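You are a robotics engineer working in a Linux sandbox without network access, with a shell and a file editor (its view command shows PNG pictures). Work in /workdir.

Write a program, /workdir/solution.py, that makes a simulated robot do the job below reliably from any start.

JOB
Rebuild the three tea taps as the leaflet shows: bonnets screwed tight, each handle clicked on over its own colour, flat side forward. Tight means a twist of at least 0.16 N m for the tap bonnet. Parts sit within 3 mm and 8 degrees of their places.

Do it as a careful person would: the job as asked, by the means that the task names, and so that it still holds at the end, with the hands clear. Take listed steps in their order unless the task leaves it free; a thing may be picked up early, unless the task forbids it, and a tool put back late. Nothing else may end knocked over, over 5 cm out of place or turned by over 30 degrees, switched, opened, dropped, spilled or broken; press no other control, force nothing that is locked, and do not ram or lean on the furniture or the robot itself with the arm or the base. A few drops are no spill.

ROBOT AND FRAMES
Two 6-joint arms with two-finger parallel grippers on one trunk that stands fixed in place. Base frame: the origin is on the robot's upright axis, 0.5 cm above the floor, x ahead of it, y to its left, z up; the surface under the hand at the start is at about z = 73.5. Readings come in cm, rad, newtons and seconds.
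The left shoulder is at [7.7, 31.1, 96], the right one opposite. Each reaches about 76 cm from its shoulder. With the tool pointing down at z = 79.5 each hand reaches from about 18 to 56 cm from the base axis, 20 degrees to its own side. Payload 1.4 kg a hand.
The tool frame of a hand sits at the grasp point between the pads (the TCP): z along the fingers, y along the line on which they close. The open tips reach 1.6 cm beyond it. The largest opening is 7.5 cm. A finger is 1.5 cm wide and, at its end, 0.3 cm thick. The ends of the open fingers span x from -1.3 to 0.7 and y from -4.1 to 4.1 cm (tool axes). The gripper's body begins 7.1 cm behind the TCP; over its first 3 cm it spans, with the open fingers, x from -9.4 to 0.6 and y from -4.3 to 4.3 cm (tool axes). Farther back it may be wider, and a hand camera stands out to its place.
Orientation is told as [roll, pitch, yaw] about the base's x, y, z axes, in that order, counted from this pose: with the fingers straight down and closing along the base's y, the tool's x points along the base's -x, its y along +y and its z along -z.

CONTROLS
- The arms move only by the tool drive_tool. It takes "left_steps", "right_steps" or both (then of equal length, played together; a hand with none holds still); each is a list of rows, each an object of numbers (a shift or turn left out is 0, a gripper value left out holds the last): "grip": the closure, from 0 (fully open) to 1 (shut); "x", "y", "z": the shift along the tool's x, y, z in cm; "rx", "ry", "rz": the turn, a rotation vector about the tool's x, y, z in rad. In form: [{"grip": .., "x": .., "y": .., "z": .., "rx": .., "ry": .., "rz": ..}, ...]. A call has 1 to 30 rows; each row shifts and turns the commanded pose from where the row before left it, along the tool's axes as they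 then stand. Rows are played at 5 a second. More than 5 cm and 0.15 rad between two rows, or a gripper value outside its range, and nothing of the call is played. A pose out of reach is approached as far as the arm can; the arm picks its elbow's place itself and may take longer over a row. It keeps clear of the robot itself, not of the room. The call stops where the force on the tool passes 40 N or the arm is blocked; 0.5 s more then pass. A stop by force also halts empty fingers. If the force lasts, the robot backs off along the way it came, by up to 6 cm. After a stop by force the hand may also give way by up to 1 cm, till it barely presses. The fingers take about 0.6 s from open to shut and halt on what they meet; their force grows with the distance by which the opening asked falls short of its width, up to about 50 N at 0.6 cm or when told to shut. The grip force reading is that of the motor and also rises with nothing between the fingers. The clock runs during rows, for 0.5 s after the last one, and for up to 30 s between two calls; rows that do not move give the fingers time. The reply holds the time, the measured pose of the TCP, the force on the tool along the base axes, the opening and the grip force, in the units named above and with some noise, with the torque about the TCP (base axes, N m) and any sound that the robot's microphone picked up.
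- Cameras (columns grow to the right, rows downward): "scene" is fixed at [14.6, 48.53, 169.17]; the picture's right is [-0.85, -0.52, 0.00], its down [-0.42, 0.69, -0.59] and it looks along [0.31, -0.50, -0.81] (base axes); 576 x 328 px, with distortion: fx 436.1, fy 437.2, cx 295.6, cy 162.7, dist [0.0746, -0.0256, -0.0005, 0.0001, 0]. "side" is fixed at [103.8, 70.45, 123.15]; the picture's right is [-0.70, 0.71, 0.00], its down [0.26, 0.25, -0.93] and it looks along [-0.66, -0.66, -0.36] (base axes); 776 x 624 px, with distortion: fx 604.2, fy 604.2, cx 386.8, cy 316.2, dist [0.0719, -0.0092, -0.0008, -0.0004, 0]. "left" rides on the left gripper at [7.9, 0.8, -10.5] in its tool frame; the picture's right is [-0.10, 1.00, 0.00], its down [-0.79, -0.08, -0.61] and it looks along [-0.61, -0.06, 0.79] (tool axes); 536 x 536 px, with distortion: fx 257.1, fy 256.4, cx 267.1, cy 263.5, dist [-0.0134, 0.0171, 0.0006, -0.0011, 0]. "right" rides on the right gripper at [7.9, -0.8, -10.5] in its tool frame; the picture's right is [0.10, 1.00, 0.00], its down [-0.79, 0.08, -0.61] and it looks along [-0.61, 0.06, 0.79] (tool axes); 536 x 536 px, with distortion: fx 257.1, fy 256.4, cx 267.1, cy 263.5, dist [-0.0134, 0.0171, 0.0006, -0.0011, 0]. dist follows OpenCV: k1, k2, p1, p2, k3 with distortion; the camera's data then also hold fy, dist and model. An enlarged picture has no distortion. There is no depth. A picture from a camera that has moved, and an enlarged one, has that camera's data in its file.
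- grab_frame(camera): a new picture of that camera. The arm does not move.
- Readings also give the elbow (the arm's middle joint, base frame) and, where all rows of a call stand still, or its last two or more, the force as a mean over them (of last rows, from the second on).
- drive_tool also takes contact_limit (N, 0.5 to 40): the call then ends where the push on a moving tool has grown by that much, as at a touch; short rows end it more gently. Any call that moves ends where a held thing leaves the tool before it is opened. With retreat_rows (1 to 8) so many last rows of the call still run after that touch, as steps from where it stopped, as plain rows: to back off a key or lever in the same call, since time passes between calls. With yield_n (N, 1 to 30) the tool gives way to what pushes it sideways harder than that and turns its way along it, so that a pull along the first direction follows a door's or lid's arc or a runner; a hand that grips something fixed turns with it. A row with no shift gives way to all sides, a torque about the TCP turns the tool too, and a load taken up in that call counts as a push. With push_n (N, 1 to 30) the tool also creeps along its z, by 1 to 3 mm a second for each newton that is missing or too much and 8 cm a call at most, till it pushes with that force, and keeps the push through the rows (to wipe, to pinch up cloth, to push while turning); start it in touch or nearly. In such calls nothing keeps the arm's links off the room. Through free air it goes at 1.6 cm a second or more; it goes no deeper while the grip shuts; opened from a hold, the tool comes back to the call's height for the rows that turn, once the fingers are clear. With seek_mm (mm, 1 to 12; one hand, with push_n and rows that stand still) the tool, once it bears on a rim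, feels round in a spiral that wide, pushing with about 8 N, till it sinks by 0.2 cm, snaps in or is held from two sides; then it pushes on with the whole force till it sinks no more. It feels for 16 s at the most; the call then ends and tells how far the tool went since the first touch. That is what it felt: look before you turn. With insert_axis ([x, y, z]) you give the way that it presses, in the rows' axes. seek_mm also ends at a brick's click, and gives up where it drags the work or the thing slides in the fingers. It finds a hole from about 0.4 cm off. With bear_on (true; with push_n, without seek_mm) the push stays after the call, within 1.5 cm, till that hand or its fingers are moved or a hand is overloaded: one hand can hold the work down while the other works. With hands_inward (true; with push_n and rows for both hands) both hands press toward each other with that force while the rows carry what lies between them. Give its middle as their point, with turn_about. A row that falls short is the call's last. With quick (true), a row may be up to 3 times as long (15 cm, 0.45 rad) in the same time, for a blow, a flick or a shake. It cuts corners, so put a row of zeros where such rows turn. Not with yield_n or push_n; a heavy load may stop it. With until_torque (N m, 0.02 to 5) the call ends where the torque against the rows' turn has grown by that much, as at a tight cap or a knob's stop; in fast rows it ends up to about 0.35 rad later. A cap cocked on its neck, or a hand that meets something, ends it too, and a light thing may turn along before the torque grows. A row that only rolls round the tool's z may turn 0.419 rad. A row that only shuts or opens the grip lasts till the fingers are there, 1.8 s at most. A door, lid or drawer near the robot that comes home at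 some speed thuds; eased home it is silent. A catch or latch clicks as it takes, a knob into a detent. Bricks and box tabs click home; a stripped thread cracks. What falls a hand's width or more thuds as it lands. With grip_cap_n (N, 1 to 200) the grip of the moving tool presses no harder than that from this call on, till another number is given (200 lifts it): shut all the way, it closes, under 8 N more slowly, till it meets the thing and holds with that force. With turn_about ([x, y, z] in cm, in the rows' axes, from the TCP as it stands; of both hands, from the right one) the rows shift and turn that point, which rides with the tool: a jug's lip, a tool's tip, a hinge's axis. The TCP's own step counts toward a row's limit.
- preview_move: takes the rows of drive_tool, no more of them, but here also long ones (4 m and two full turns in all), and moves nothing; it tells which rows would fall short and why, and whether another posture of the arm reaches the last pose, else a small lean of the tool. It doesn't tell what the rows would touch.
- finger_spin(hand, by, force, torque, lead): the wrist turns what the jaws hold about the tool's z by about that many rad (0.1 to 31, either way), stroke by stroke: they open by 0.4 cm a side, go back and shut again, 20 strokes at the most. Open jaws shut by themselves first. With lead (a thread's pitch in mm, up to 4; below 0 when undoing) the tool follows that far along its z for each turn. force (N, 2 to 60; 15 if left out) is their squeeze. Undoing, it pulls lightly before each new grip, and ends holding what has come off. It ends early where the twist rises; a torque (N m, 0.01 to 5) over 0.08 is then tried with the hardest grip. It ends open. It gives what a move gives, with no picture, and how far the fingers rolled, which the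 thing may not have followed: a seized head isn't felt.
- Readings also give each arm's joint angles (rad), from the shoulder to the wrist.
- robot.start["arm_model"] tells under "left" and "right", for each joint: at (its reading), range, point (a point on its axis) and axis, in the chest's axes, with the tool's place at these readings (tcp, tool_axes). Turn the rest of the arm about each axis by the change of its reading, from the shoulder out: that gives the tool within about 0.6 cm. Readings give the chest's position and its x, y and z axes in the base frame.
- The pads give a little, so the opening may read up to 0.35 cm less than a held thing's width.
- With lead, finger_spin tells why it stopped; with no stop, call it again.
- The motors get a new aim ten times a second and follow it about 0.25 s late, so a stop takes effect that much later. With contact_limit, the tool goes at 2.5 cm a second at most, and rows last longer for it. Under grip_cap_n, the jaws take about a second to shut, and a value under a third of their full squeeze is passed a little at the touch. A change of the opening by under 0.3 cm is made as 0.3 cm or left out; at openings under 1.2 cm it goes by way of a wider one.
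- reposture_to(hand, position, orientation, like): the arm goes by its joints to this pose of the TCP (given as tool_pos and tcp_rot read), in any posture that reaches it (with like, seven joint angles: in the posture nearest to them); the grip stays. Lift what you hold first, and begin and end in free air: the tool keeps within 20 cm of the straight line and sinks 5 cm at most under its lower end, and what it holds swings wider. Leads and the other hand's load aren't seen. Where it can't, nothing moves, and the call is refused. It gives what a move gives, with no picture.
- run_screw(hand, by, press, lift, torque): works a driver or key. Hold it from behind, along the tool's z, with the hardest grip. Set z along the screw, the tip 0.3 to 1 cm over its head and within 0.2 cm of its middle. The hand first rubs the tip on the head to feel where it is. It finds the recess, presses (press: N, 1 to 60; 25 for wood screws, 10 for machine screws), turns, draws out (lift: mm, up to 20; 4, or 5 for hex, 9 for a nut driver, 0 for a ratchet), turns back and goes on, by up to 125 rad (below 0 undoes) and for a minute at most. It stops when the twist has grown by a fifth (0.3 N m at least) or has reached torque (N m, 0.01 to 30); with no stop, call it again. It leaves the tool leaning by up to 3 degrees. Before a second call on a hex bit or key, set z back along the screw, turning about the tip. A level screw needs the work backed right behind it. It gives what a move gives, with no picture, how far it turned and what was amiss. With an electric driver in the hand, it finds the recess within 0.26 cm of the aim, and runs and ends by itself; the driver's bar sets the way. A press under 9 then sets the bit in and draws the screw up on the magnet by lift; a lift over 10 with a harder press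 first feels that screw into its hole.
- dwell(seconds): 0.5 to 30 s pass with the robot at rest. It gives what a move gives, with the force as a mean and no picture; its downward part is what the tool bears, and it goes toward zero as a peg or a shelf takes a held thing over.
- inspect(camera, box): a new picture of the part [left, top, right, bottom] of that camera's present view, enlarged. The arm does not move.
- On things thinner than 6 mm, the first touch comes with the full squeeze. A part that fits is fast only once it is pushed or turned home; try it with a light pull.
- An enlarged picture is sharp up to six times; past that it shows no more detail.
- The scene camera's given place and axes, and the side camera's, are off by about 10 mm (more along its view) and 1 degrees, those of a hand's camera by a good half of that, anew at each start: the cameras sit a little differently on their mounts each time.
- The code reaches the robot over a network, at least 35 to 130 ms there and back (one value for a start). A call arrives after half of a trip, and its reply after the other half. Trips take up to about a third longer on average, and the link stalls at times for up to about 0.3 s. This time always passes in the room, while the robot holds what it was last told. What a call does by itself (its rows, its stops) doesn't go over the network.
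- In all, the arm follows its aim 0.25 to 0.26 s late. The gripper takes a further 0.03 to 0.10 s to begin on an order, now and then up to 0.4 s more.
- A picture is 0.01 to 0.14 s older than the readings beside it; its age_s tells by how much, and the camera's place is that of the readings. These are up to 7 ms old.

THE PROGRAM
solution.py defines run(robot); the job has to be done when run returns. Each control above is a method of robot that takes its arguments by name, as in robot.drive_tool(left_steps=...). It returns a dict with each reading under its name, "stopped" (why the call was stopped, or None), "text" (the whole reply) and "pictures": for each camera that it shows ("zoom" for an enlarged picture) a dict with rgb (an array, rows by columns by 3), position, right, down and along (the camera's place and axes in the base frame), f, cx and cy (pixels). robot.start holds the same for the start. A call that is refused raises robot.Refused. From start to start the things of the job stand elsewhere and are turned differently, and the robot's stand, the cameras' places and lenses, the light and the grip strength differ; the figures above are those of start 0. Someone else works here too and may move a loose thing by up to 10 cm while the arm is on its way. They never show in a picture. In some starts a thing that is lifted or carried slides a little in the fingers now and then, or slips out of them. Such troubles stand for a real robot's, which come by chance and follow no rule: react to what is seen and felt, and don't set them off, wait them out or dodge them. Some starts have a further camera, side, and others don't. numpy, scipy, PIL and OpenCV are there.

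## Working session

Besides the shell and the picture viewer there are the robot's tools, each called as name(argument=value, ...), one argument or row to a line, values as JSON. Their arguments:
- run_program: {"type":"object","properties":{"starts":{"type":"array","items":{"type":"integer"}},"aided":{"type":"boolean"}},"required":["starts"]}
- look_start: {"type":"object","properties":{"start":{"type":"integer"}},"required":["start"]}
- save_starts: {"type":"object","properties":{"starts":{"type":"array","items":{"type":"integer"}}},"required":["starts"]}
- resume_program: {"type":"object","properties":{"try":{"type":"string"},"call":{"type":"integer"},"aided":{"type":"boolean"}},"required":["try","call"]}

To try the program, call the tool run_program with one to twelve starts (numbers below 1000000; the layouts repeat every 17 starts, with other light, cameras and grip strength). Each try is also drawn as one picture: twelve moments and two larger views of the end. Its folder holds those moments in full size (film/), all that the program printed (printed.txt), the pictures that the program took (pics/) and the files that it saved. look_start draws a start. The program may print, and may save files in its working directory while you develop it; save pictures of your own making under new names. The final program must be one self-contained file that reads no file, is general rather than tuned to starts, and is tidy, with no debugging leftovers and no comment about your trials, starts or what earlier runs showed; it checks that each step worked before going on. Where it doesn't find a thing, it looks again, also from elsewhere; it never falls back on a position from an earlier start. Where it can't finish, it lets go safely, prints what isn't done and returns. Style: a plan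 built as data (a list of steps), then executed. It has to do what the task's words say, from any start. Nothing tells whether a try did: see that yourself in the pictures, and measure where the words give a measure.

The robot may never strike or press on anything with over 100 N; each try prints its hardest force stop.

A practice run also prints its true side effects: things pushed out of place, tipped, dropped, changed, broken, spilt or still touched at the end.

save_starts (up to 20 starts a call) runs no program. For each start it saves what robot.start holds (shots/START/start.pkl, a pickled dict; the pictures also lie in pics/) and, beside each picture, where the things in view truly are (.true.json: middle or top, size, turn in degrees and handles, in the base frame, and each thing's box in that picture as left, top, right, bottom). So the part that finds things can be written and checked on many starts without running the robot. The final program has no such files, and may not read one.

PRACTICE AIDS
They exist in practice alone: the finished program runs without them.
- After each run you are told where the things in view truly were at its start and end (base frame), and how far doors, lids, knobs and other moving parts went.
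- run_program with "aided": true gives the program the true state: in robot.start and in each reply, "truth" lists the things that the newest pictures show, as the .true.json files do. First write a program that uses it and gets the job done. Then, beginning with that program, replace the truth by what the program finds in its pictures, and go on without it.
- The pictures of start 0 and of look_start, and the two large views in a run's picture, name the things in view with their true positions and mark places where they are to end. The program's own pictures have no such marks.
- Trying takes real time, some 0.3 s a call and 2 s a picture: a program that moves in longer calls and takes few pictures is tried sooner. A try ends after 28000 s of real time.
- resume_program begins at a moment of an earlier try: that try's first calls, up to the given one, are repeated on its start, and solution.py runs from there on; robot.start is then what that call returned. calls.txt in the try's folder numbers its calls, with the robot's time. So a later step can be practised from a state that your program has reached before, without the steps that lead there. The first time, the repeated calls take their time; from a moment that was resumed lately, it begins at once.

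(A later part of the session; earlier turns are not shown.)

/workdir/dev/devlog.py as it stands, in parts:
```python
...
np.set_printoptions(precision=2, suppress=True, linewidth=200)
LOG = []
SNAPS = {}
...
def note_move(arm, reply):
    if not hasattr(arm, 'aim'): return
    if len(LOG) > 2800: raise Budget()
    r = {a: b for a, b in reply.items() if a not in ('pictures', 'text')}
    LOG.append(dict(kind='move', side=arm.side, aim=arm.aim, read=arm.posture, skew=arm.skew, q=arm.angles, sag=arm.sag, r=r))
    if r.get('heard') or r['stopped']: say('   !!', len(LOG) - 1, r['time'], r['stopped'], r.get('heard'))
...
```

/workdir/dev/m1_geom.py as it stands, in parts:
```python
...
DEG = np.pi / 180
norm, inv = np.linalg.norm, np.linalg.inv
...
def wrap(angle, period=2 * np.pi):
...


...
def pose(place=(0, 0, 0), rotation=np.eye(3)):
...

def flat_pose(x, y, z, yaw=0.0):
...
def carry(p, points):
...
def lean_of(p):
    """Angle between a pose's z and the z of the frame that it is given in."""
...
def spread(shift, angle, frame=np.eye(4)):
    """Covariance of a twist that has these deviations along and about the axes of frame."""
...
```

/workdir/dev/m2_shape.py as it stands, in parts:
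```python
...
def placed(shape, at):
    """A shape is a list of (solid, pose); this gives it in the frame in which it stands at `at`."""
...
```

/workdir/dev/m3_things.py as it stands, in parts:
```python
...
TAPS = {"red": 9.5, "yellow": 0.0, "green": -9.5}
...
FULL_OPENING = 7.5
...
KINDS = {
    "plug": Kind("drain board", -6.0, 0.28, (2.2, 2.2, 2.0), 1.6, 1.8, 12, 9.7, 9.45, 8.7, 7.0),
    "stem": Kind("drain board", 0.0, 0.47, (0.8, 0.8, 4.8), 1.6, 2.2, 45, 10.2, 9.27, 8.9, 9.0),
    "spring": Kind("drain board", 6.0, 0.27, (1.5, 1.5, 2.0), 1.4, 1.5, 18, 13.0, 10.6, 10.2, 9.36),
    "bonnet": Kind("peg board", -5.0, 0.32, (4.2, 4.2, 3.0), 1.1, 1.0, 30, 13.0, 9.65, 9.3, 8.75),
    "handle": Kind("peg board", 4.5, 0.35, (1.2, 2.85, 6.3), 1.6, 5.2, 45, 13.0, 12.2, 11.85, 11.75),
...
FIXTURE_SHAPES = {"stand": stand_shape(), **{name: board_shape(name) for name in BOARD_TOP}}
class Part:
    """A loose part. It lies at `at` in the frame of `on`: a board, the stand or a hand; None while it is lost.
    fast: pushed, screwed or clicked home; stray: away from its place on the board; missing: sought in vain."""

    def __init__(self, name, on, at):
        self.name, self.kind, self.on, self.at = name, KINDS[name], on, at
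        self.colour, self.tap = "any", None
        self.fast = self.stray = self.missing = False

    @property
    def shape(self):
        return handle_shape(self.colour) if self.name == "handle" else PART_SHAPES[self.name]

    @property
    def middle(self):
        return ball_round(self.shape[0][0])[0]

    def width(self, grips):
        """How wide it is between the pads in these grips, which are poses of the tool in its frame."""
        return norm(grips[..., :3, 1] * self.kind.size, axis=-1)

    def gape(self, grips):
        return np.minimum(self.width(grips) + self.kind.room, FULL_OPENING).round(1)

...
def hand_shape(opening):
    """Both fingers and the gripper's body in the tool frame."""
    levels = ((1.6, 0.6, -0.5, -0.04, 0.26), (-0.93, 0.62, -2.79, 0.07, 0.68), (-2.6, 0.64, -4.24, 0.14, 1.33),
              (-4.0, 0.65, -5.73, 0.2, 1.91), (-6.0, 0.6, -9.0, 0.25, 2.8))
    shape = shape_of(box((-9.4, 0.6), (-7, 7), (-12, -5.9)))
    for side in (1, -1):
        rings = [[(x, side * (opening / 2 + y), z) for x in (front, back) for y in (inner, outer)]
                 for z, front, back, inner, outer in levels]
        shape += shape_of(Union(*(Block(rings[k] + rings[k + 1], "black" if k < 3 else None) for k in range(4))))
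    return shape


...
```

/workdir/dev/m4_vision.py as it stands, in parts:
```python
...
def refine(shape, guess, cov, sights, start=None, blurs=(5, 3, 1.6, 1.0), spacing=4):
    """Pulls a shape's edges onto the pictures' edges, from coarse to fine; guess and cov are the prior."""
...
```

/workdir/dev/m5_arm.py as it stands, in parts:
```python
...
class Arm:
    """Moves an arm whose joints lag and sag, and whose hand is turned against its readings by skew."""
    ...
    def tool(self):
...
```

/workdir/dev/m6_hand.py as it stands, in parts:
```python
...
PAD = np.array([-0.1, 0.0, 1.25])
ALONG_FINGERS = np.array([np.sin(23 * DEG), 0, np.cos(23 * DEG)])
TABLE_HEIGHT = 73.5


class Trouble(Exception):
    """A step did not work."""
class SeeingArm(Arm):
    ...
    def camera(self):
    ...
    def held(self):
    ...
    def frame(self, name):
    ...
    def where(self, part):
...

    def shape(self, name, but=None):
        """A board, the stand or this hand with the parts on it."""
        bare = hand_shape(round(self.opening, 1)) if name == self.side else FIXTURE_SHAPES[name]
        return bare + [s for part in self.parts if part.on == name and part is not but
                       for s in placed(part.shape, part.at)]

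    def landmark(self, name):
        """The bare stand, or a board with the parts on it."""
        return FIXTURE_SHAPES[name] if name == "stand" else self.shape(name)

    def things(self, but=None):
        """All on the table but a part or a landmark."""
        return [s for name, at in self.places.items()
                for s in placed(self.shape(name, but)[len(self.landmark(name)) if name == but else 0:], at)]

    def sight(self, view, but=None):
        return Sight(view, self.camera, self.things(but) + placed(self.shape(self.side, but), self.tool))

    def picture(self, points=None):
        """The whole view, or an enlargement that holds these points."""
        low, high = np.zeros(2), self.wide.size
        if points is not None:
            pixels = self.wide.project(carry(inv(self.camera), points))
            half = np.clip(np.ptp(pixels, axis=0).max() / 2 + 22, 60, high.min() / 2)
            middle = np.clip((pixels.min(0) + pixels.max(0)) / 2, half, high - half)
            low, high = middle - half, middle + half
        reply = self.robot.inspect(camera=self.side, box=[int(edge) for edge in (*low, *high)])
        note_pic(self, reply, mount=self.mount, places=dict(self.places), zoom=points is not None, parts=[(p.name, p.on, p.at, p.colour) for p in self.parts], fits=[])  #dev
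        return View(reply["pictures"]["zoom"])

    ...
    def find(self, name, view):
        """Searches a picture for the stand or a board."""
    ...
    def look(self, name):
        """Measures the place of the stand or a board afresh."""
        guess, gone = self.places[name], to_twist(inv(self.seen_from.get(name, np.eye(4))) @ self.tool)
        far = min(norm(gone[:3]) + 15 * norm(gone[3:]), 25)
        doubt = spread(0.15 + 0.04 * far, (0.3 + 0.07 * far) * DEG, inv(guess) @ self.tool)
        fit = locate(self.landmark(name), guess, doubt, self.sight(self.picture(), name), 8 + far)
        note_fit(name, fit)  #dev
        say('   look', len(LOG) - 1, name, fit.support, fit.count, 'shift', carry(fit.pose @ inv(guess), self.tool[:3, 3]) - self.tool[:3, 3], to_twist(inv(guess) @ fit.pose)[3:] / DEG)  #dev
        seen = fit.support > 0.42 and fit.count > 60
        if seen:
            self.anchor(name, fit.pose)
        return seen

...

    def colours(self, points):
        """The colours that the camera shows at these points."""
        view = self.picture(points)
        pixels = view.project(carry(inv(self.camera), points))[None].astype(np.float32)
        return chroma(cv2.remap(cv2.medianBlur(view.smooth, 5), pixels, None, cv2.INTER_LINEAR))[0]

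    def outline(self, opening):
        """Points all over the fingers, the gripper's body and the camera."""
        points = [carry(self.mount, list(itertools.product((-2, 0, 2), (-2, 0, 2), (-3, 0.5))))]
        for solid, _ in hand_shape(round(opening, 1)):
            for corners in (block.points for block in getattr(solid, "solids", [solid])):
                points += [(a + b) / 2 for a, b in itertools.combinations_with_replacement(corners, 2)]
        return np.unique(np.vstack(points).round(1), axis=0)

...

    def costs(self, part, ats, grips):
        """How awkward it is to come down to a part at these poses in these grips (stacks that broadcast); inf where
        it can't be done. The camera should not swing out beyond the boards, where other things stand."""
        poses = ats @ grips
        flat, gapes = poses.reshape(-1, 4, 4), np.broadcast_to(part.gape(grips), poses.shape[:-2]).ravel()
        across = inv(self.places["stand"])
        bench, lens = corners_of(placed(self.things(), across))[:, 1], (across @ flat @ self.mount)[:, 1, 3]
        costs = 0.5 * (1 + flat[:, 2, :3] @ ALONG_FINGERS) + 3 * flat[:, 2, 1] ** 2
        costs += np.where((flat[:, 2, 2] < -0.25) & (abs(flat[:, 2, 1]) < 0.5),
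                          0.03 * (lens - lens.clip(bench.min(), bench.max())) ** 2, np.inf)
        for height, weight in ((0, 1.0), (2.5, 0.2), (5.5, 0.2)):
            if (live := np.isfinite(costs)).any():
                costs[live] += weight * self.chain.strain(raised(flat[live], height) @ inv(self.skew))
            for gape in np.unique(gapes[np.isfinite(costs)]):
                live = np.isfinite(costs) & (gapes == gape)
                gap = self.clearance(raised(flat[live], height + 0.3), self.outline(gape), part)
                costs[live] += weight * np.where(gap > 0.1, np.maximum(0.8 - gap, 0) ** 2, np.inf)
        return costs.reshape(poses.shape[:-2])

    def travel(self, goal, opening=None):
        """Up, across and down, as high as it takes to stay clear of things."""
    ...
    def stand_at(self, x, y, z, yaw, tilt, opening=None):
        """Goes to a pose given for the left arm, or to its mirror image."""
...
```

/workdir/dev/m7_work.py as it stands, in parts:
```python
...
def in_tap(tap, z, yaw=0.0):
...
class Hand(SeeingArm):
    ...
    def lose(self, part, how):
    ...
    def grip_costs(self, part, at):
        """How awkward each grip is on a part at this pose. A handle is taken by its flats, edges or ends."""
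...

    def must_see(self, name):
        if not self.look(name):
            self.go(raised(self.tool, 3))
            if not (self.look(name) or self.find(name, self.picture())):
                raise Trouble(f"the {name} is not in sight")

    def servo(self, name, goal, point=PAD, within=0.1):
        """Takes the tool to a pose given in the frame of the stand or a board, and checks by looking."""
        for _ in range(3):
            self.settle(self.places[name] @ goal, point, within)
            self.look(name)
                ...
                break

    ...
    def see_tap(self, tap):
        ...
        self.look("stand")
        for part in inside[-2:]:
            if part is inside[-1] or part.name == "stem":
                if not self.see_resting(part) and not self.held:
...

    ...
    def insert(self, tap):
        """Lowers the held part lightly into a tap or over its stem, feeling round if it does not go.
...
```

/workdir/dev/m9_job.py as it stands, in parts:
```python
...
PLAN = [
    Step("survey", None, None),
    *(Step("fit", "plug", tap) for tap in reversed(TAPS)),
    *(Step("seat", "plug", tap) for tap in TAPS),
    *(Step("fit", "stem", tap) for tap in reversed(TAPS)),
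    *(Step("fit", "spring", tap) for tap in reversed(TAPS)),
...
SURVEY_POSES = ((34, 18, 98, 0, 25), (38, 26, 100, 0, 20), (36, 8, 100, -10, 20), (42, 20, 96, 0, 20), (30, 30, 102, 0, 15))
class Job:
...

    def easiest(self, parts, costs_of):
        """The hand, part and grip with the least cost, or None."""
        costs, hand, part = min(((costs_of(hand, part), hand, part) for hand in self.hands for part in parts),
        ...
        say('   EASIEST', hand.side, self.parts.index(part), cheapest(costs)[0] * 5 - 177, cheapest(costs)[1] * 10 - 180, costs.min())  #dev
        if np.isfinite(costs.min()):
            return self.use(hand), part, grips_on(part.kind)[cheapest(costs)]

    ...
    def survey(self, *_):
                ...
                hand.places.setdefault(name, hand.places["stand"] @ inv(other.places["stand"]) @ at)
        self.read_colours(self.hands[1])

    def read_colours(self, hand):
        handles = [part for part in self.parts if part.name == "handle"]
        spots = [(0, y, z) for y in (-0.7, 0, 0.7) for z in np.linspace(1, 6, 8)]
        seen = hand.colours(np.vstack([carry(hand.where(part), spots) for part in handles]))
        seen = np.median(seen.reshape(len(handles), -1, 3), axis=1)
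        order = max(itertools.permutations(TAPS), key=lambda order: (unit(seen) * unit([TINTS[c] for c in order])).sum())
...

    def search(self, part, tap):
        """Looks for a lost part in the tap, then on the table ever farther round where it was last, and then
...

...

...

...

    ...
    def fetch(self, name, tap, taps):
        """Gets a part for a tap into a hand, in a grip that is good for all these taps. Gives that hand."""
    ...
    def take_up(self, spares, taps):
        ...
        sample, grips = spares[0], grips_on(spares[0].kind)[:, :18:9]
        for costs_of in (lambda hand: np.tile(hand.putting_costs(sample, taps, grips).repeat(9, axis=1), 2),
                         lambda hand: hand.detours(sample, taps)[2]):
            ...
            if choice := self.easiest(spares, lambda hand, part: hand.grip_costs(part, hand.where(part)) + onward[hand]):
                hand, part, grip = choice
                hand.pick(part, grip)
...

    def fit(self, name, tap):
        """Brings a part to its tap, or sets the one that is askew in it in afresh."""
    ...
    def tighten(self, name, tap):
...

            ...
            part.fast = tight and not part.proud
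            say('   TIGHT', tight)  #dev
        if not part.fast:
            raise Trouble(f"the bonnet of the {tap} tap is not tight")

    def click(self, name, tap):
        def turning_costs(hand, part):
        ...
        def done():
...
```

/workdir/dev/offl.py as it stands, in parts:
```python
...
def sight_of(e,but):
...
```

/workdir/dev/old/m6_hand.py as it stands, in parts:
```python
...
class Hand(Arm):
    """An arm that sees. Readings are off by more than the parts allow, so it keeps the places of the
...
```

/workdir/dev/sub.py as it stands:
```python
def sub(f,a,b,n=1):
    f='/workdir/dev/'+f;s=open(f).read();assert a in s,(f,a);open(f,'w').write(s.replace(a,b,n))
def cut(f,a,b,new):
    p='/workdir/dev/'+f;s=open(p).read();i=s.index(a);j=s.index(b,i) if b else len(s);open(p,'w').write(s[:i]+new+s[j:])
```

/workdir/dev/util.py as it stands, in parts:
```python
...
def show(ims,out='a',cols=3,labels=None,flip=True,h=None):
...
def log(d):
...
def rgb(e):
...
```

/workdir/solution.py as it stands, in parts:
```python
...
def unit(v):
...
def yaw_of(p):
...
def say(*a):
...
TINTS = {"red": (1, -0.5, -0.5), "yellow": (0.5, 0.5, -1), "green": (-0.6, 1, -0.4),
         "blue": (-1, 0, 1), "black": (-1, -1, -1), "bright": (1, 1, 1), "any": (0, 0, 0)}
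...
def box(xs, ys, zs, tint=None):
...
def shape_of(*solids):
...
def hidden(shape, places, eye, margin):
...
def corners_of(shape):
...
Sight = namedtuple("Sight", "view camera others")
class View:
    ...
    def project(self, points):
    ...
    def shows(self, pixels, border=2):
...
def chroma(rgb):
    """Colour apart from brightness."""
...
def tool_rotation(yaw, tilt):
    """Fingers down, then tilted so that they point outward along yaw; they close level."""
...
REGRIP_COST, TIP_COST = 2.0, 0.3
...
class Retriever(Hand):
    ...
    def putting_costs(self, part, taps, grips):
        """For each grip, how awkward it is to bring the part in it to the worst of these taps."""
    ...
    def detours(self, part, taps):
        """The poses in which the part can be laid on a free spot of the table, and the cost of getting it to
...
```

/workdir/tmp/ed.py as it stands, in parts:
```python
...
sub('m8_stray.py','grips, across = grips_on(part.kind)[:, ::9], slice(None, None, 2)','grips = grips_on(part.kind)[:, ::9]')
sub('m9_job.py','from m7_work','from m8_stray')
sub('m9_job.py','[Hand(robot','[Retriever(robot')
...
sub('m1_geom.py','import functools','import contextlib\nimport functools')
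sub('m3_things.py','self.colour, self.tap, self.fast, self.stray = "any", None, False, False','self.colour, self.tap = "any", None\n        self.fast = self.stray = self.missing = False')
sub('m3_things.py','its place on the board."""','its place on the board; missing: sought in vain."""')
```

View /workdir/tmp/a.png

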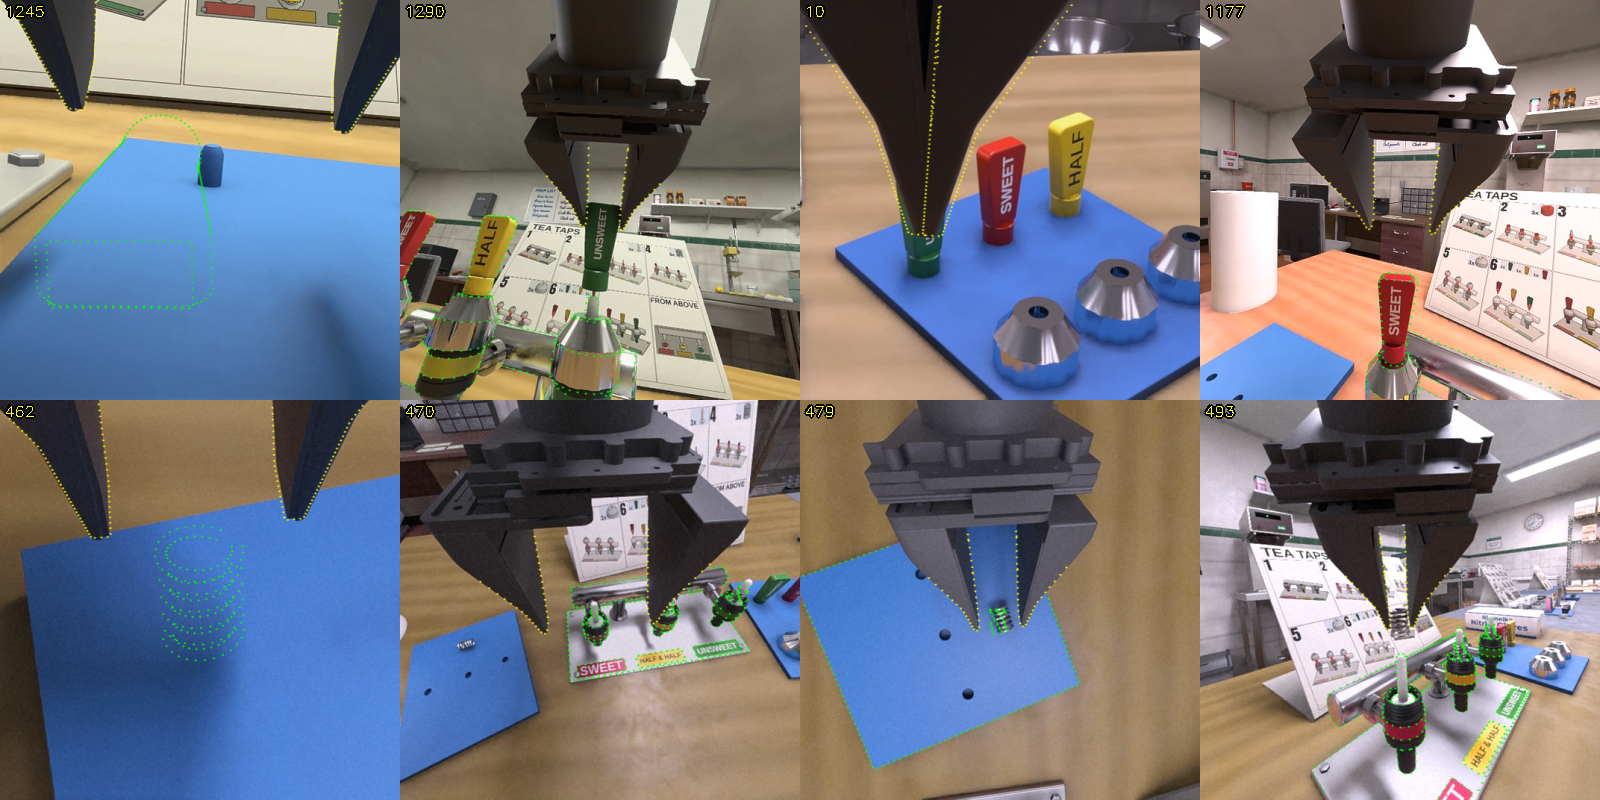

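```bash
cd /workdir && python3 dev/brief.py 023_start122 '+handle red' '+handle yellow'| head -7 | cut -c1-520; python3 dev/brief.py 023_start119 '+spring green' | cut -c1-300; python3 dev/brief.py 023_start124 '+fit bonnet red' | cut -c1-300;  python3 dev/track.py 023_start122 1150 1175 handle stem | cut -c1-150 | tail -14; python3 - <<'E'
import sys;sys.path.insert(0,'/workdir/dev')
from v import *
L=log('023_start126')
for i in range(1238,1247):
    e=L[i];T=e.get('truth') or e['r'].get('truth');print(i,[(t['centre'],t['tilt'],t['yaw']) for t in T if 'green tap handle' in t['name']])
import pickle
s=pickle.load(open('/workdir/shots/0/start.pkl','rb'));m=s['arm_model']['left']
T=pose(m['tcp'],np.transpose(m['tool_axes']));print(carry(inv(T),m['point']).round(1)[3:],(np.array(m['axis'])@T[:3,:3]).round(2)[3:],m['range'])
E
```

```text
== 023_start122
1123 fit handle red: EASIEST right 13 48 0 .85 e.59 e.60 e.60 LOWERED 0 0 13.29 e.64 LOWERED 0 0 13.39 e.69 LOWERED .13 0 13.32 e.66 LOWERED -.13 0 13.35 e.62 LOWERED 0 .13 13.34 e.70 LOWERED 0 -.13 13.25 e.65 LOWERED .26 0 13.23 e.66 LOWERED -.26 0 12.27 e.47 NOW [-.25 -.07 9.02] 0 0 TROUBLE 1268 the handle does not go into the red tap
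1269 fit handle red #1: e.63 e.66 LOWERED 0 0 12.31 e.64 LOWERED 0 0 13.31 e.67 LOWERED .13 0 13.27 e.66 LOWERED -.13 0 12.19 e.67 NOW [-.35 -.11 12.32] 0 19 TROUBLE 1347 the handle is askew in the red tap
1348 fit handle red #2: EASIEST left 13 28 0 .37 e.58 e.55 e.55 LOWERED 0 0 11.91 e.62 NOW [-.02 .01 11.86] 0 -9
1390 click handle red: EASIEST left 13 23 0 .19 e.58 e.51 askew -10.02 .38 [.04 9.51 11.9 ] e.50 askew .08 4.15 [-.18 9.5 11.86] e.54 askew .12 .89 [-.13 9.5 11.87] p6 p8 p10 !! snap p12 p3 e.64 NOW [.03 -.02 11.73] 0 0
1420 fit handle yellow: EASIEST right 12 38 0 .52 e.43 LOOK1435=0.42 e.38 e.38 LOWERED 0 0 11.66 e.46 NOW [.03 .08 11.72] 0 20
1463 click handle yellow: EASIEST left 12 38 -90 .46 e.38 e.50 askew 19.29 1.61 [-.26 .19 11.85] e.47 askew .45 1.36 [-.3 .27 11.46] p6 p8 p10 p12 p14 p16 p18 p20 p22 p24 p26 p3 e.29 TROUBLE 1497 the handle did not stay in the yellow tap
== 023_start119
360 fit spring green: EASIEST left 6 48 -10 .49 e.47 e.52 e.52 LOWERED 0 0 9.80 e.46 e.73 NOW [-.01 . 9.01] 0 -19 e.40 NOW [.1 -.12 9.95] 11 3 TROUBLE 400 the spring is askew in the green tap
401 fit spring green #1: EASIEST right 6 28 -20 .21 e.40 e.51 e.46 LOWERED 0 0 10.11 e.38 e.73 NOW [-.02 .04 9.08] 1 -19 e.43 NOW [.04 .02 9.38] 1 17
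== 023_start124
460 fit bonnet red: EASIEST right 9 33 50 .59 e.56 e.53 e.53 LOWERED 0 0 9.36 e.51 NOW [-.1 -.11 10.08] 20 0 TROUBLE 504 the bonnet is askew in the red tap
505 fit bonnet red #1: EASIEST left 9 33 20 .34 e.49 e.51 e.51 LOWERED 0 0 9.36 e.42 NOW [-.02 . 9.37] 0 -60
1162 m pad [ 0.01 9.39 18.73] w2.77 F[ 0 -2 0] t1359.5 | han [49.4 13.1 90.7] 1
1163 m pad [ 0.01 9.39 18.72] w2.77 F[ 1 -1 0] t1360.3 | han [49.4 13.1 90.7] 1
1164 m pad [ 0.01 9.39 18.72] w2.77 F[ 0 -1 -1] t1361.1 | han [49.4 13.1 90.7] 1
1165 m pad [ 0.01 9.39 18.72] w2.77 F[ 0 -1 -1] t1361.9 | han [49.4 13.1 90.7] 1
1166 p pad [ 0.01 9.39 18.72] | han [49.4 13.1 90.7] 1
1167 m pad [-0.14 9.34 18.78] w2.77 F[-1 -2 0] t1363.2 | han [49.2 13.1 90.8] 1
1168 m pad [-0.07 9.41 18.85] w2.77 F[1 1 0] t1364.0 | han [49.3 13.2 90.8] 1
1169 m pad [-0.12 9.46 18.8 ] w2.77 F[ 0 -1 0] t1364.8 | han [49.3 13.2 90.8] 1
1170 p pad [-0.1 9.36 18.85] | han [49.3 13.2 90.8] 1
1171 p pad [-0.13 9.39 18.9 ] | han [49.3 13.2 90.8] 1
1172 m pad [-0.21 9.33 18.55] w2.77 F[-2 -2 -1] t1366.4 | han [49.2 13.1 90.5] 1
1173 m pad [ 0.01 9.48 18.83] w2.77 F[0 0 1] t1367.2 | han [49.4 13.3 90.7] 0
1174 m pad [ 0.12 9.53 18.9 ] w2.77 F[2 3 0] t1368.0 | han [49.5 13.4 90.7] 0
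1175 m pad [ 0.13 9.54 18.74] w2.77 F[1 1 5] t1368.9 | han [49.5 13.4 90.7] 0
1238 [([56.8, -17.2, 75.3], 94, -80.0)]
1239 [([56.8, -17.2, 75.3], 94, -80.0)]
1240 [([53.0, -26.5, 75.3], 94, -151.0)]
1241 [([53.0, -26.5, 75.3], 94, -151.0)]
1242 [([53.0, -26.5, 75.3], 94, -151.0)]
1243 [([53.0, -26.5, 75.3], 94, -151.0)]
1244 [([53.0, -26.5, 75.3], 94, -151.0)]
1245 [([53.0, -26.5, 75.3], 94, -151.0)]
1246 [([53.0, -26.5, 75.3], 94, -151.0)]
[[ 17.  -13.4 -23.2]
 [ -4.4   0.1 -24. ]
 [ -7.7   2.1 -16.6]
 [ -4.4  -0.  -13.1]] [[ 0.53  0.85  0.01]
 [ 0.53  0.85  0.01]
 [-0.85  0.53 -0.  ]
 [-0.   -0.   -1.  ]] [[-2.58309, 3.01942], [-1.53589, 2.05949], [0.0, 0.0], [0.03491, 3.05433], [-1.53589, 1.53589], [0.03491, 3.10669], [-2.05949, 2.05949]]
```

```bash
cd /workdir && cat > tmp/q3.py <<'E'
import sys;sys.path.insert(0,'/workdir/dev')
from offl import *
np.set_printoptions(precision=2,suppress=True,linewidth=200)
R=[]
for d in sorted(glob.glob('/workdir/runs/02[23]*')):
    L=log(d.split('/')[-1]);seen={};last=None;B=[]
    for i,e in enumerate(L):
        if e['kind']!='pic' or not e['fits']: continue
        w=e['fits'][0][0]
        if w=='stand': last=i
        elif isinstance(w,int) and e['parts'][w][0]=='handle' and e['parts'][w][1]==e['side'] and last==i-1:
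            seen[w]=seen.get(w,0)+1
            if seen[w]!=2: continue
            l=L[last];S,P,fr=sight_of(l,'stand');c=P[w].colour;tool=l['read']@l['skew']
            T=e['truth'];H=[t for t in T if 'handle' in t['name']];h=min(H,key=lambda t:norm(t['centre']-tool[:3,3]));b=min((t for t in T if 'bonnet' in t['name']),key=lambda t:norm(np.subtract(t['centre'],h['centre'])))
            true=np.subtract(h['centre'],b['centre'])
            hat=tool@inv(e['read']@e['skew'])@e['fits'][0][1]
            g=l['fits'][0][1];out=[]
            bon=[s for p in P if p.on=='stand' and p.name=='bonnet' for s in placed(p.shape,flat_pose(0,round(p.at[1,3]/9.5)*9.5,8.8))]
            oth=[s for p in P if p.on=='stand' and p.name in('handle','stem') for s in placed(p.shape,g@p.at)]
            for shape,o in((FIXTURE_SHAPES['stand'],oth+placed(bon,g)),(FIXTURE_SHAPES['stand']+bon,oth)):
                f=refine(shape,g,spread(.5,1*DEG,inv(g)@tool),[S._replace(others=S.others+o)],None,(3,2,1.2,.8))
                rel=carry(inv(f.pose)@hat,P[w].middle);rel[1]=wrap(rel[1],9.5);out+=[*(rel-true)[:2],f.support,f.count]
            rel=carry(inv(g)@hat,P[w].middle);rel[1]=wrap(rel[1],9.5)
            R.append([*(rel-true)[:2],*out])
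            if norm(R[-1][:2])>.2 or out[3]<170: print(d[-3:],i,c,'tilt',int(180-lean_of(tool)/DEG),np.array(R[-1]))
R=np.array(R);print(len(R),R.mean(0),R.std(0))
E
OMP_NUM_THREADS=1 python3 tmp/q3.py
```

```text
111 1122 red tilt 43 [  0.06   0.06   0.07   0.05   0.6  143.     0.04   0.05   0.55 310.  ]
113 1266 red tilt 38 [  0.19   0.1    0.18   0.1    0.59 186.     0.13   0.09   0.54 377.  ]
114 1103 red tilt 38 [  0.15   0.16   0.15   0.16   0.67 149.     0.14   0.13   0.59 321.  ]
114 1174 yellow tilt 26 [ -0.23  -0.09  -0.22  -0.09   0.62 348.    -0.25  -0.11   0.58 606.  ]
115 1326 red tilt 38 [  0.11   0.1    0.11   0.1    0.69 165.     0.1    0.06   0.6  346.  ]
116 1115 red tilt 52 [  0.06   0.04  -0.01  -0.     0.64 124.     0.03   0.04   0.56 288.  ]
117 1084 red tilt 43 [  0.1    0.1    0.07   0.09   0.68 131.     0.12   0.1    0.59 305.  ]
118 1069 red tilt 48 [  0.12   0.06   0.14   0.07   0.66 136.     0.14   0.06   0.59 317.  ]
119 1177 red tilt 43 [  0.04   0.05   0.05   0.05   0.59 148.     0.02   0.04   0.54 329.  ]
120 1163 red tilt 37 [  0.13   0.15   0.12   0.16   0.69 140.     0.08   0.12   0.61 294.  ]
121 1113 red tilt 38 [  0.18   0.03   0.18   0.03   0.67 165.     0.17   0.02   0.57 340.  ]
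122 1155 red tilt 48 [ -0.27  -0.19  -0.25  -0.18   0.56 129.     0.11  -0.04   0.53 303.  ]
123 1080 red tilt 48 [  0.09   0.08   0.09   0.08   0.62 123.     0.1    0.09   0.54 280.  ]
124 1100 red tilt 38 [  0.15   0.11   0.15   0.12   0.69 153.     0.12   0.1    0.61 325.  ]
125 1196 red tilt 38 [  0.16   0.17   0.15   0.17   0.69 162.     0.14   0.15   0.55 344.  ]
126 1083 red tilt 48 [  0.04  -0.05  -0.26  -0.18   0.58 141.     0.03  -0.06   0.55 296.  ]
126 1291 green tilt 73 [ -0.17  -0.03  -0.17  -0.02   0.59 120.    -0.12   0.01   0.52 329.  ]
127 1126 red tilt 43 [  0.09   0.1    0.09   0.11   0.66 123.     0.09   0.07   0.59 280.  ]
128 1189 red tilt 43 [  0.05   0.14   0.05   0.14   0.73 159.     0.02   0.12   0.61 344.  ]
53 [  0.06   0.04   0.06   0.04   0.64 272.04   0.05   0.03   0.57 485.34] [  0.09   0.07   0.1    0.07   0.04 105.75   0.07   0.06   0.03 132.15]
```

```bash
cd /workdir && cat > tmp/e.py <<'E'
import sys;sys.path.insert(0,'/workdir/dev')
from sub import *
f='m3_things.py'
sub(f,'''    """Both fingers and the gripper's body in the tool frame."""''','''    """Both fingers, the gripper's body and the wrist in the tool frame."""''')
sub(f,"shape_of(box((-9.4, 0.6), (-7, 7), (-12, -5.9)))","shape_of(box((-9.4, 0.6), (-7, 7), (-12, -5.9)), box((-8, -0.8), (-3.6, 3.6), (-27, -12)))")
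sub(f,"9.65, 9.3, 8.75)","9.65, 9.3, 8.8)")
sub(f,'''    @property
    def proud(self):''','''    @property
    def steady(self):
        """Whether its place is so sure that it helps to find what it stands on."""
        return self.fast and self.name == "bonnet" if self.tap else not self.stray

    @property
    def proud(self):''')
f='m6_hand.py'
cut(f,"    def shape(self, name, but=None):","    def picture(",'''    def landmark(self, name):
        """The stand or a board with the parts that are steady on it."""
        return FIXTURE_SHAPES[name] + [solid for part in self.parts if part.on == name and part.steady
                                       for solid in placed(part.shape, part.at)]

    def things(self, but=None):
        """All on the table but a part or a landmark."""
        shapes = [placed(FIXTURE_SHAPES[name], at) for name, at in self.places.items() if name != but]
        shapes += [placed(part.shape, self.where(part)) for part in self.parts
                   if part.on in self.places and part is not but and not (part.on == but and part.steady)]
        return sum(shapes, [])

    def sight(self, view, but=None):
        load = placed(self.held.shape, self.held.at) if self.held not in (None, but) else []
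        return Sight(view, self.camera, self.things(but) + placed(hand_shape(round(self.opening, 1)) + load, self.tool))

''')
sub(f,"seen = fit.support > 0.42 and fit.count > 60","seen = fit.support > 0.4 and fit.count > 60")
cut(f,"    def colours(","    def outline(",'''    def colours(self, points):
        """The colours that the camera shows at these points; zero where it does not show them."""
        view = self.picture(points)
        pixels = view.project(carry(inv(self.camera), points))[None].astype(np.float32)
        shown = view.shows(pixels[0]) & ~hidden(placed(hand_shape(self.opening), self.tool), points, self.camera[:3, 3], 0.2)
        return chroma(cv2.remap(cv2.medianBlur(view.smooth, 5), pixels, None, cv2.INTER_LINEAR))[0] * shown[:, None]

''')
cut(f,"    def costs(","        for height, weight in",'''    def overhang(self, poses):
        """For each pose of the tool, how far the hand stands out from the area between the robot and the things
        of the job. Anything may stand beyond that area."""
        sides = ConvexHull(np.vstack([corners_of(self.things())[:, :2], HOME_AREA])).equations
        bulk = np.vstack([corners_of(hand_shape(0)[:2]), self.mount[:3, 3] * 1.2])
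        places = poses[:, :2, :3] @ bulk.T + poses[:, :2, 3:]
        return (sides[:, :2] @ places + sides[:, 2:]).max((1, 2)).clip(0)

    def costs(self, part, ats, grips):
        """How awkward it is to come down to a part at these poses in these grips (stacks that broadcast); inf where
        it can't be done."""
        poses = ats @ grips
        flat, gapes = poses.reshape(-1, 4, 4), np.broadcast_to(part.gape(grips), poses.shape[:-2]).ravel()
        costs = 0.5 * (1 + flat[:, 2, :3] @ ALONG_FINGERS) + 3 * flat[:, 2, 1] ** 2 + (self.overhang(flat) / 7) ** 4
        costs[(flat[:, 2, 2] > -0.25) | (abs(flat[:, 2, 1]) > 0.5) | (costs > 4)] = np.inf
''')
sub(f,"TABLE_HEIGHT = 73.5\n","TABLE_HEIGHT = 73.5\nHOME_AREA = list(itertools.product((0, 27), (-53, 53)))\n")
f='m7_work.py'
cut(f,"    def must_see(","    def servo(",'''    def must_see(self, name):
        """Looks at the stand or a board; if need be from farther back, and then returns."""
        if not self.look(name):
            here = inv(self.places[name]) @ self.tool
            self.travel(pose(self.tool[:3, 3] + (-9, 0, 4), tool_rotation(wrap(yaw_of(self.tool)) / 2, 15 * DEG)))
            if not (self.look(name) or self.find(name, self.picture())):
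                raise Trouble(f"the {name} is not in sight")
            self.travel(self.places[name] @ here)

''')
sub(f,'''            if part is inside[-1] or part.name == "stem":''','''            if part.name == "stem" or part is inside[-1] and not part.steady:''')
f='m9_job.py'
sub(f,'''        self.read_colours(self.hands[1])

    def read_colours(self, hand):
''','''        if not any(self.read_colours(self.hands[1], spot) for spot in SURVEY_POSES):
            raise Trouble("the handles' colours can't be told")

    def read_colours(self, hand, spot):
        """Tells the handles apart by the colours that they show from this spot, if these leave no doubt."""
        hand.stand_at(*spot, FULL_OPENING)
        hand.look("peg board")
''')
cut(f,"        seen = np.median(","    def search(",'''        seen = unit(seen.reshape(len(handles), -1, 3).sum(1))
        match, order = max(((seen * unit([TINTS[c] for c in order])).sum(), order) for order in itertools.permutations(TAPS))
        say('colours', order, match, seen.ravel())  #dev
        for part, colour in zip(handles, order):
            part.colour = colour if match > 0.85 * len(handles) else "any"
        return handles[0].colour != "any"

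''')
sub(f,'''    def easiest(self, parts, costs_of):
        """The hand, part and grip with the least cost, or None."""''','''    def easiest(self, parts, costs_of, limit=np.inf):
        """The hand, part and grip with the least cost, or None if that is not under the limit."""''')
sub(f,"        if np.isfinite(costs.min()):\n            return self.use","        if costs.min() < limit:\n            return self.use")
cut(f,"        for costs_of in (lambda","                hand, part, grip = choice",'''        ways = ((lambda hand: np.tile(hand.putting_costs(sample, taps, grips).repeat(9, axis=1), 2), REGRIP_COST),
                (lambda hand: hand.detours(sample, taps)[2], np.inf))
        for costs_of, limit in ways:
            onward = {hand: costs_of(hand) for hand in self.hands}
            if choice := self.easiest(spares, lambda hand, part: hand.grip_costs(part, hand.where(part)) + onward[hand], limit):
''')
sub(f,'''            say('   TIGHT', tight)  #dev
        if not part.fast:
            raise Trouble(f"the bonnet of the {tap} tap is not tight")
''','''            say('   TIGHT', tight)  #dev
        if not part.fast:
            raise Trouble(f"the bonnet of the {tap} tap is not tight")
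        part.at = in_tap(tap, part.kind.seat)
''')
E
python3 tmp/e.py && python3 dev/build.py dev && cat > dev/dry.py <<'E'
"""dry run of the grip planning on all layouts: worst cost, overhang, distance to the kitchen roll"""
import sys,pickle,time;sys.path.insert(0,'/workdir')
import solution as S
from solution import *
S.say=lambda *a:None
LY=pickle.load(open('/workdir/tmp/layouts.pkl','rb'))
class R: pass
def mk(s):
    r=R();r.start=pickle.load(open(f'/workdir/shots/{s}/start.pkl','rb'));job=Job(r)
    for h in job.hands: h.places=dict(LY[s]);h.park=lambda:None
    for p,c in zip(job.parts[12:],('green','red','yellow')): p.colour=c
    return job
def roll_gap(h,T):
    p=carry(inv(h.places['stand'])@T,h.outline(4));return np.maximum(norm(p[:,:2]-(9.4,50),axis=1)-5.5,p[:,2]-23).min()
if __name__=='__main__':
  for s in map(int,sys.argv[1:]):
    job=mk(s);out=[];t0=time.time();W=[];C=[]
    S.say=lambda *a:C.append(a[-1]) if 'EASIEST' in a[0] else None
    for step in PLAN:
        if step.action not in('fit','seat'): continue
        def pick(h):
            def f(part,grip):
                T=h.where(part)@grip;W.append((h.overhang(T[None])[0],roll_gap(h,T),180-lean_of(T)/DEG));part.on,part.at=h.side,inv(grip)
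            return f
        for h in job.hands: h.pick=pick(h)
        h=job.fetch(step.part,step.tap,[step.tap]) if step.action=='fit' else job.fetch('stem',step.tap,TAPS);p=h.held
        if step.action=='fit': p.on,p.tap,p.at='stand',step.tap,in_tap(step.tap,p.kind.seat)
    W=np.array(W);print(s,'over',W[:,0].round().astype(int),'roll %.1f'%W[:,1].min(),'tilt',W[:,2].max().round(),'cost',max(C).round(2))
E
(OMP_NUM_THREADS=1 python3 dev/dry.py 0 1 2 3 4 5 6 7 8 & OMP_NUM_THREADS=1 python3 dev/dry.py 9 10 11 12 13 14 15 16; wait)
```

```text
9 over [0 0 0 0 0 1 0 1 3 0 0 0 0 3 0] roll 1.4 tilt 48.0 cost 0.72
10 over [0 0 0 1 0 0 0 0 3 0 0 0 0 3 2] roll 5.3 tilt 48.0 cost 0.65
11 over [0 0 0 0 0 0 0 0 3 0 0 0 0 3 1] roll 4.7 tilt 48.0 cost 0.69
12 over [0 0 0 0 0 0 1 3 1 0 0 0 0 3 0] roll 2.6 tilt 43.0 cost 0.79
13 over [0 0 0 0 0 0 1 3 3 0 1 0 0 3 0] roll 0.4 tilt 48.0 cost 0.71
14 over [0 0 0 0 0 0 2 3 3 0 0 0 0 2 1] roll 2.1 tilt 48.0 cost 0.72
15 over [3 0 0 0 0 3 0 0 3 0 0 0 0 3 0] roll 2.3 tilt 43.0 cost 0.61
16 over [1 0 0 0 0 3 0 1 3 0 0 0 0 3 0] roll 2.3 tilt 43.0 cost 0.62
0 over [0 0 0 0 0 0 0 1 3 0 0 3 0 4 0] roll 8.6 tilt 43.0 cost 0.58
1 over [0 0 0 0 0 0 0 0 3 0 0 0 0 3 1] roll 4.6 tilt 48.0 cost 0.64
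2 over [0 0 0 0 1 0 0 0 3 0 0 0 0 3 0] roll 2.5 tilt 48.0 cost 0.62
3 over [0 0 1 0 0 2 0 1 3 0 0 3 0 4 0] roll 6.2 tilt 48.0 cost 0.83
4 over [0 0 0 0 0 2 1 1 3 0 0 0 0 3 0] roll 2.5 tilt 48.0 cost 0.83
5 over [0 0 0 0 0 2 0 2 3 0 0 0 0 3 1] roll 3.8 tilt 43.0 cost 0.63
6 over [0 0 0 0 0 1 2 2 3 0 0 0 0 3 1] roll 1.6 tilt 43.0 cost 0.73
7 over [0 0 0 0 0 1 0 1 2 0 0 0 0 3 0] roll 9.3 tilt 48.0 cost 0.77
8 over [0 2 0 1 0 0 0 0 3 0 2 0 0 3 0] roll 4.3 tilt 43.0 cost 0.8
```

```bash
cd /workdir && python3 - <<'E'
import json,glob
seen={}
for f in glob.glob('shots/0/pics/*.true.json'):
    d=json.load(open(f));d=d if isinstance(d,list) else d.get('things',d)
    for t in d:
        if not any(k in t['name'] for k in('plug','stem','spring','bonnet','handle')): seen[t['name']]={k:v for k,v in t.items() if k in('centre','size','yaw','top')}
print(seen)
import sys;sys.path.insert(0,'/workdir/dev')
from v import *
L=log('023_start125');ims=[]
for i in(470,479):
    e=L[i];v=view(e);im=v.rgb.copy()
    for y in np.arange(-7,7.1,1):
        for z in(-6,-7.1,-9,-10):
            p=v.project(carry(inv(e['mount']),(.6,y,z)));cv2.circle(im,tuple(p.round().astype(int)),2,(255,0,0) if abs(y)==5 else(255,255,0),-1)
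            p=v.project(carry(inv(e['mount']),(-4.4,y,z)));cv2.circle(im,tuple(p.round().astype(int)),1,(255,0,255) if abs(y)==5 else(0,255,255),-1)
    ims.append(im)
ims.append(cv2.cvtColor(cv2.imread('start0/pics/000_side.png'),cv2.COLOR_BGR2RGB)[::-1,::-1].copy())
show(ims,cols=3,h=500)
E
```

```text
{'kitchen roll': {'centre': [60.6, 46.2, 85.0], 'size': [11.2, 11.2, 23.0], 'yaw': -91.0}}
```

View /workdir/tmp/a.png

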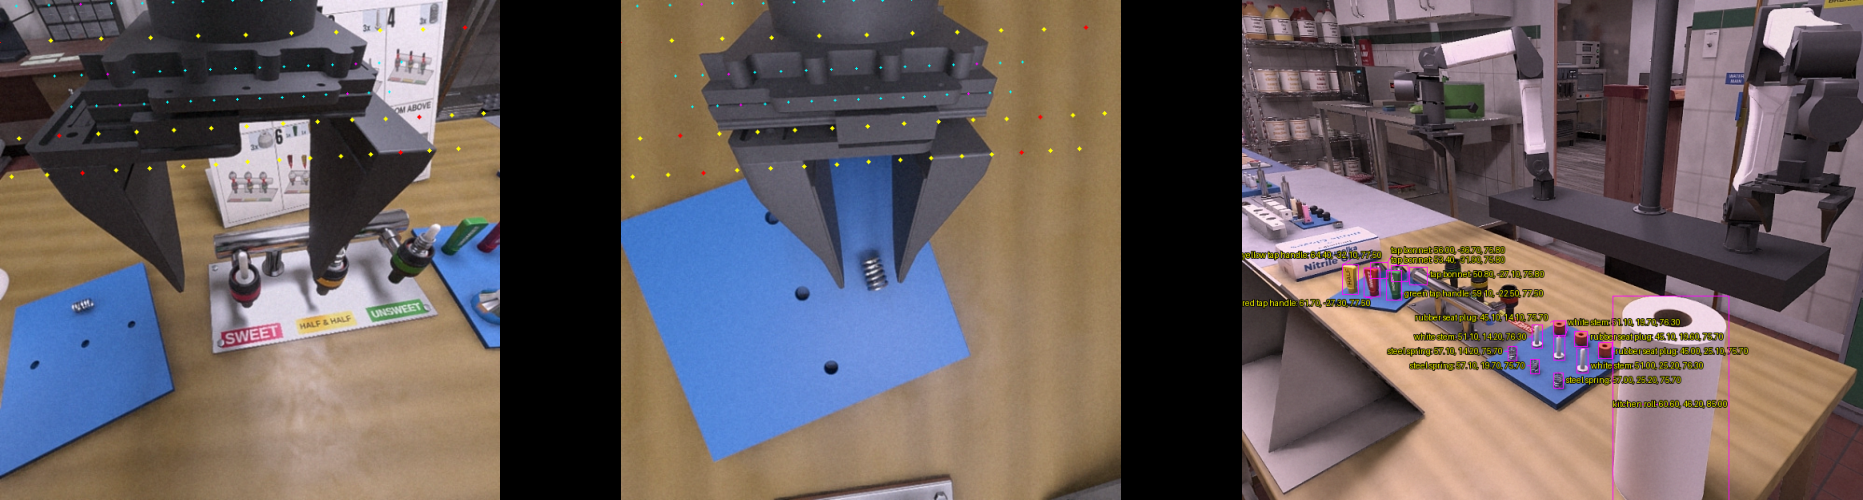

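```bash
cd /workdir && cat > tmp/e.py <<'E'
import sys;sys.path.insert(0,'/workdir/dev')
from sub import *
sub('m3_things.py',"(-7, 7), (-12, -5.9)","(-4.8, 4.8), (-12, -5.9)")
sub('m6_hand.py',"self.overhang(flat) / 7)","self.overhang(flat) / 3.3)")
E
python3 tmp/e.py; cat > dev/x6.py <<'E'
# experiment: open the fingers on the way, to practise recovery
BUDGET = 3600
_rng = np.random.default_rng()
_play, _pick = Hand.play, Hand.pick
_drops = {n: int(_rng.integers(3)) for n in KINDS}
_drops2 = {n: int(_rng.integers(6)) for n in KINDS}
_count = {n: -1 for n in KINDS}
def pick(self, part, grip):
    fresh = not part.stray and not part.tap
    _pick(self, part, grip)
    if fresh:
        _count[part.name] += 1
        self.armed = _count[part.name] in (_drops[part.name], _drops2[part.name])
def play(self, aims, opening=None, **options):
    if getattr(self, 'armed', 0) and self.held:
        self.armed = False
        k = max(1, int(len(aims) * _rng.uniform(0, 0.65)))
        _play(self, aims[:k], opening, **options)
        say('   DROP', len(LOG), self.held.name, k, len(aims), carry(inv(self.places['stand']) @ self.tool, PAD))
        Arm.play(self, aims[k:k + 1], self.opening + 1.0)
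        Arm.play(self, [self.aim] * 3, 0.0)
        self.lose(self.held, 'was dropped on purpose')
    _play(self, aims, opening, **options)
Hand.play, Hand.pick = play, pick
E
sed -i 's/if len(LOG) > 2800/if len(LOG) > BUDGET/; s/^LOG = \[\]/LOG = []\nBUDGET = 2800/' dev/devlog.py; python3 dev/build.py dev; (OMP_NUM_THREADS=1 python3 dev/dry.py 6 9 & OMP_NUM_THREADS=1 python3 dev/dry.py 13 14; wait); python3 dev/build.py x6.py
```

```text
13 over [0 0 0 0 0 0 0 1 1 0 0 0 0 1 0] roll 3.1 tilt 48.0 cost 0.66
14 over [0 0 0 0 0 0 1 1 1 0 0 0 0 0 0] roll 3.2 tilt 48.0 cost 0.72
6 over [0 0 0 0 0 0 1 0 1 0 0 0 0 1 1] roll 2.6 tilt 43.0 cost 0.73
9 over [0 0 0 0 0 0 0 0 2 0 0 0 0 1 0] roll 4.0 tilt 48.0 cost 0.72
```

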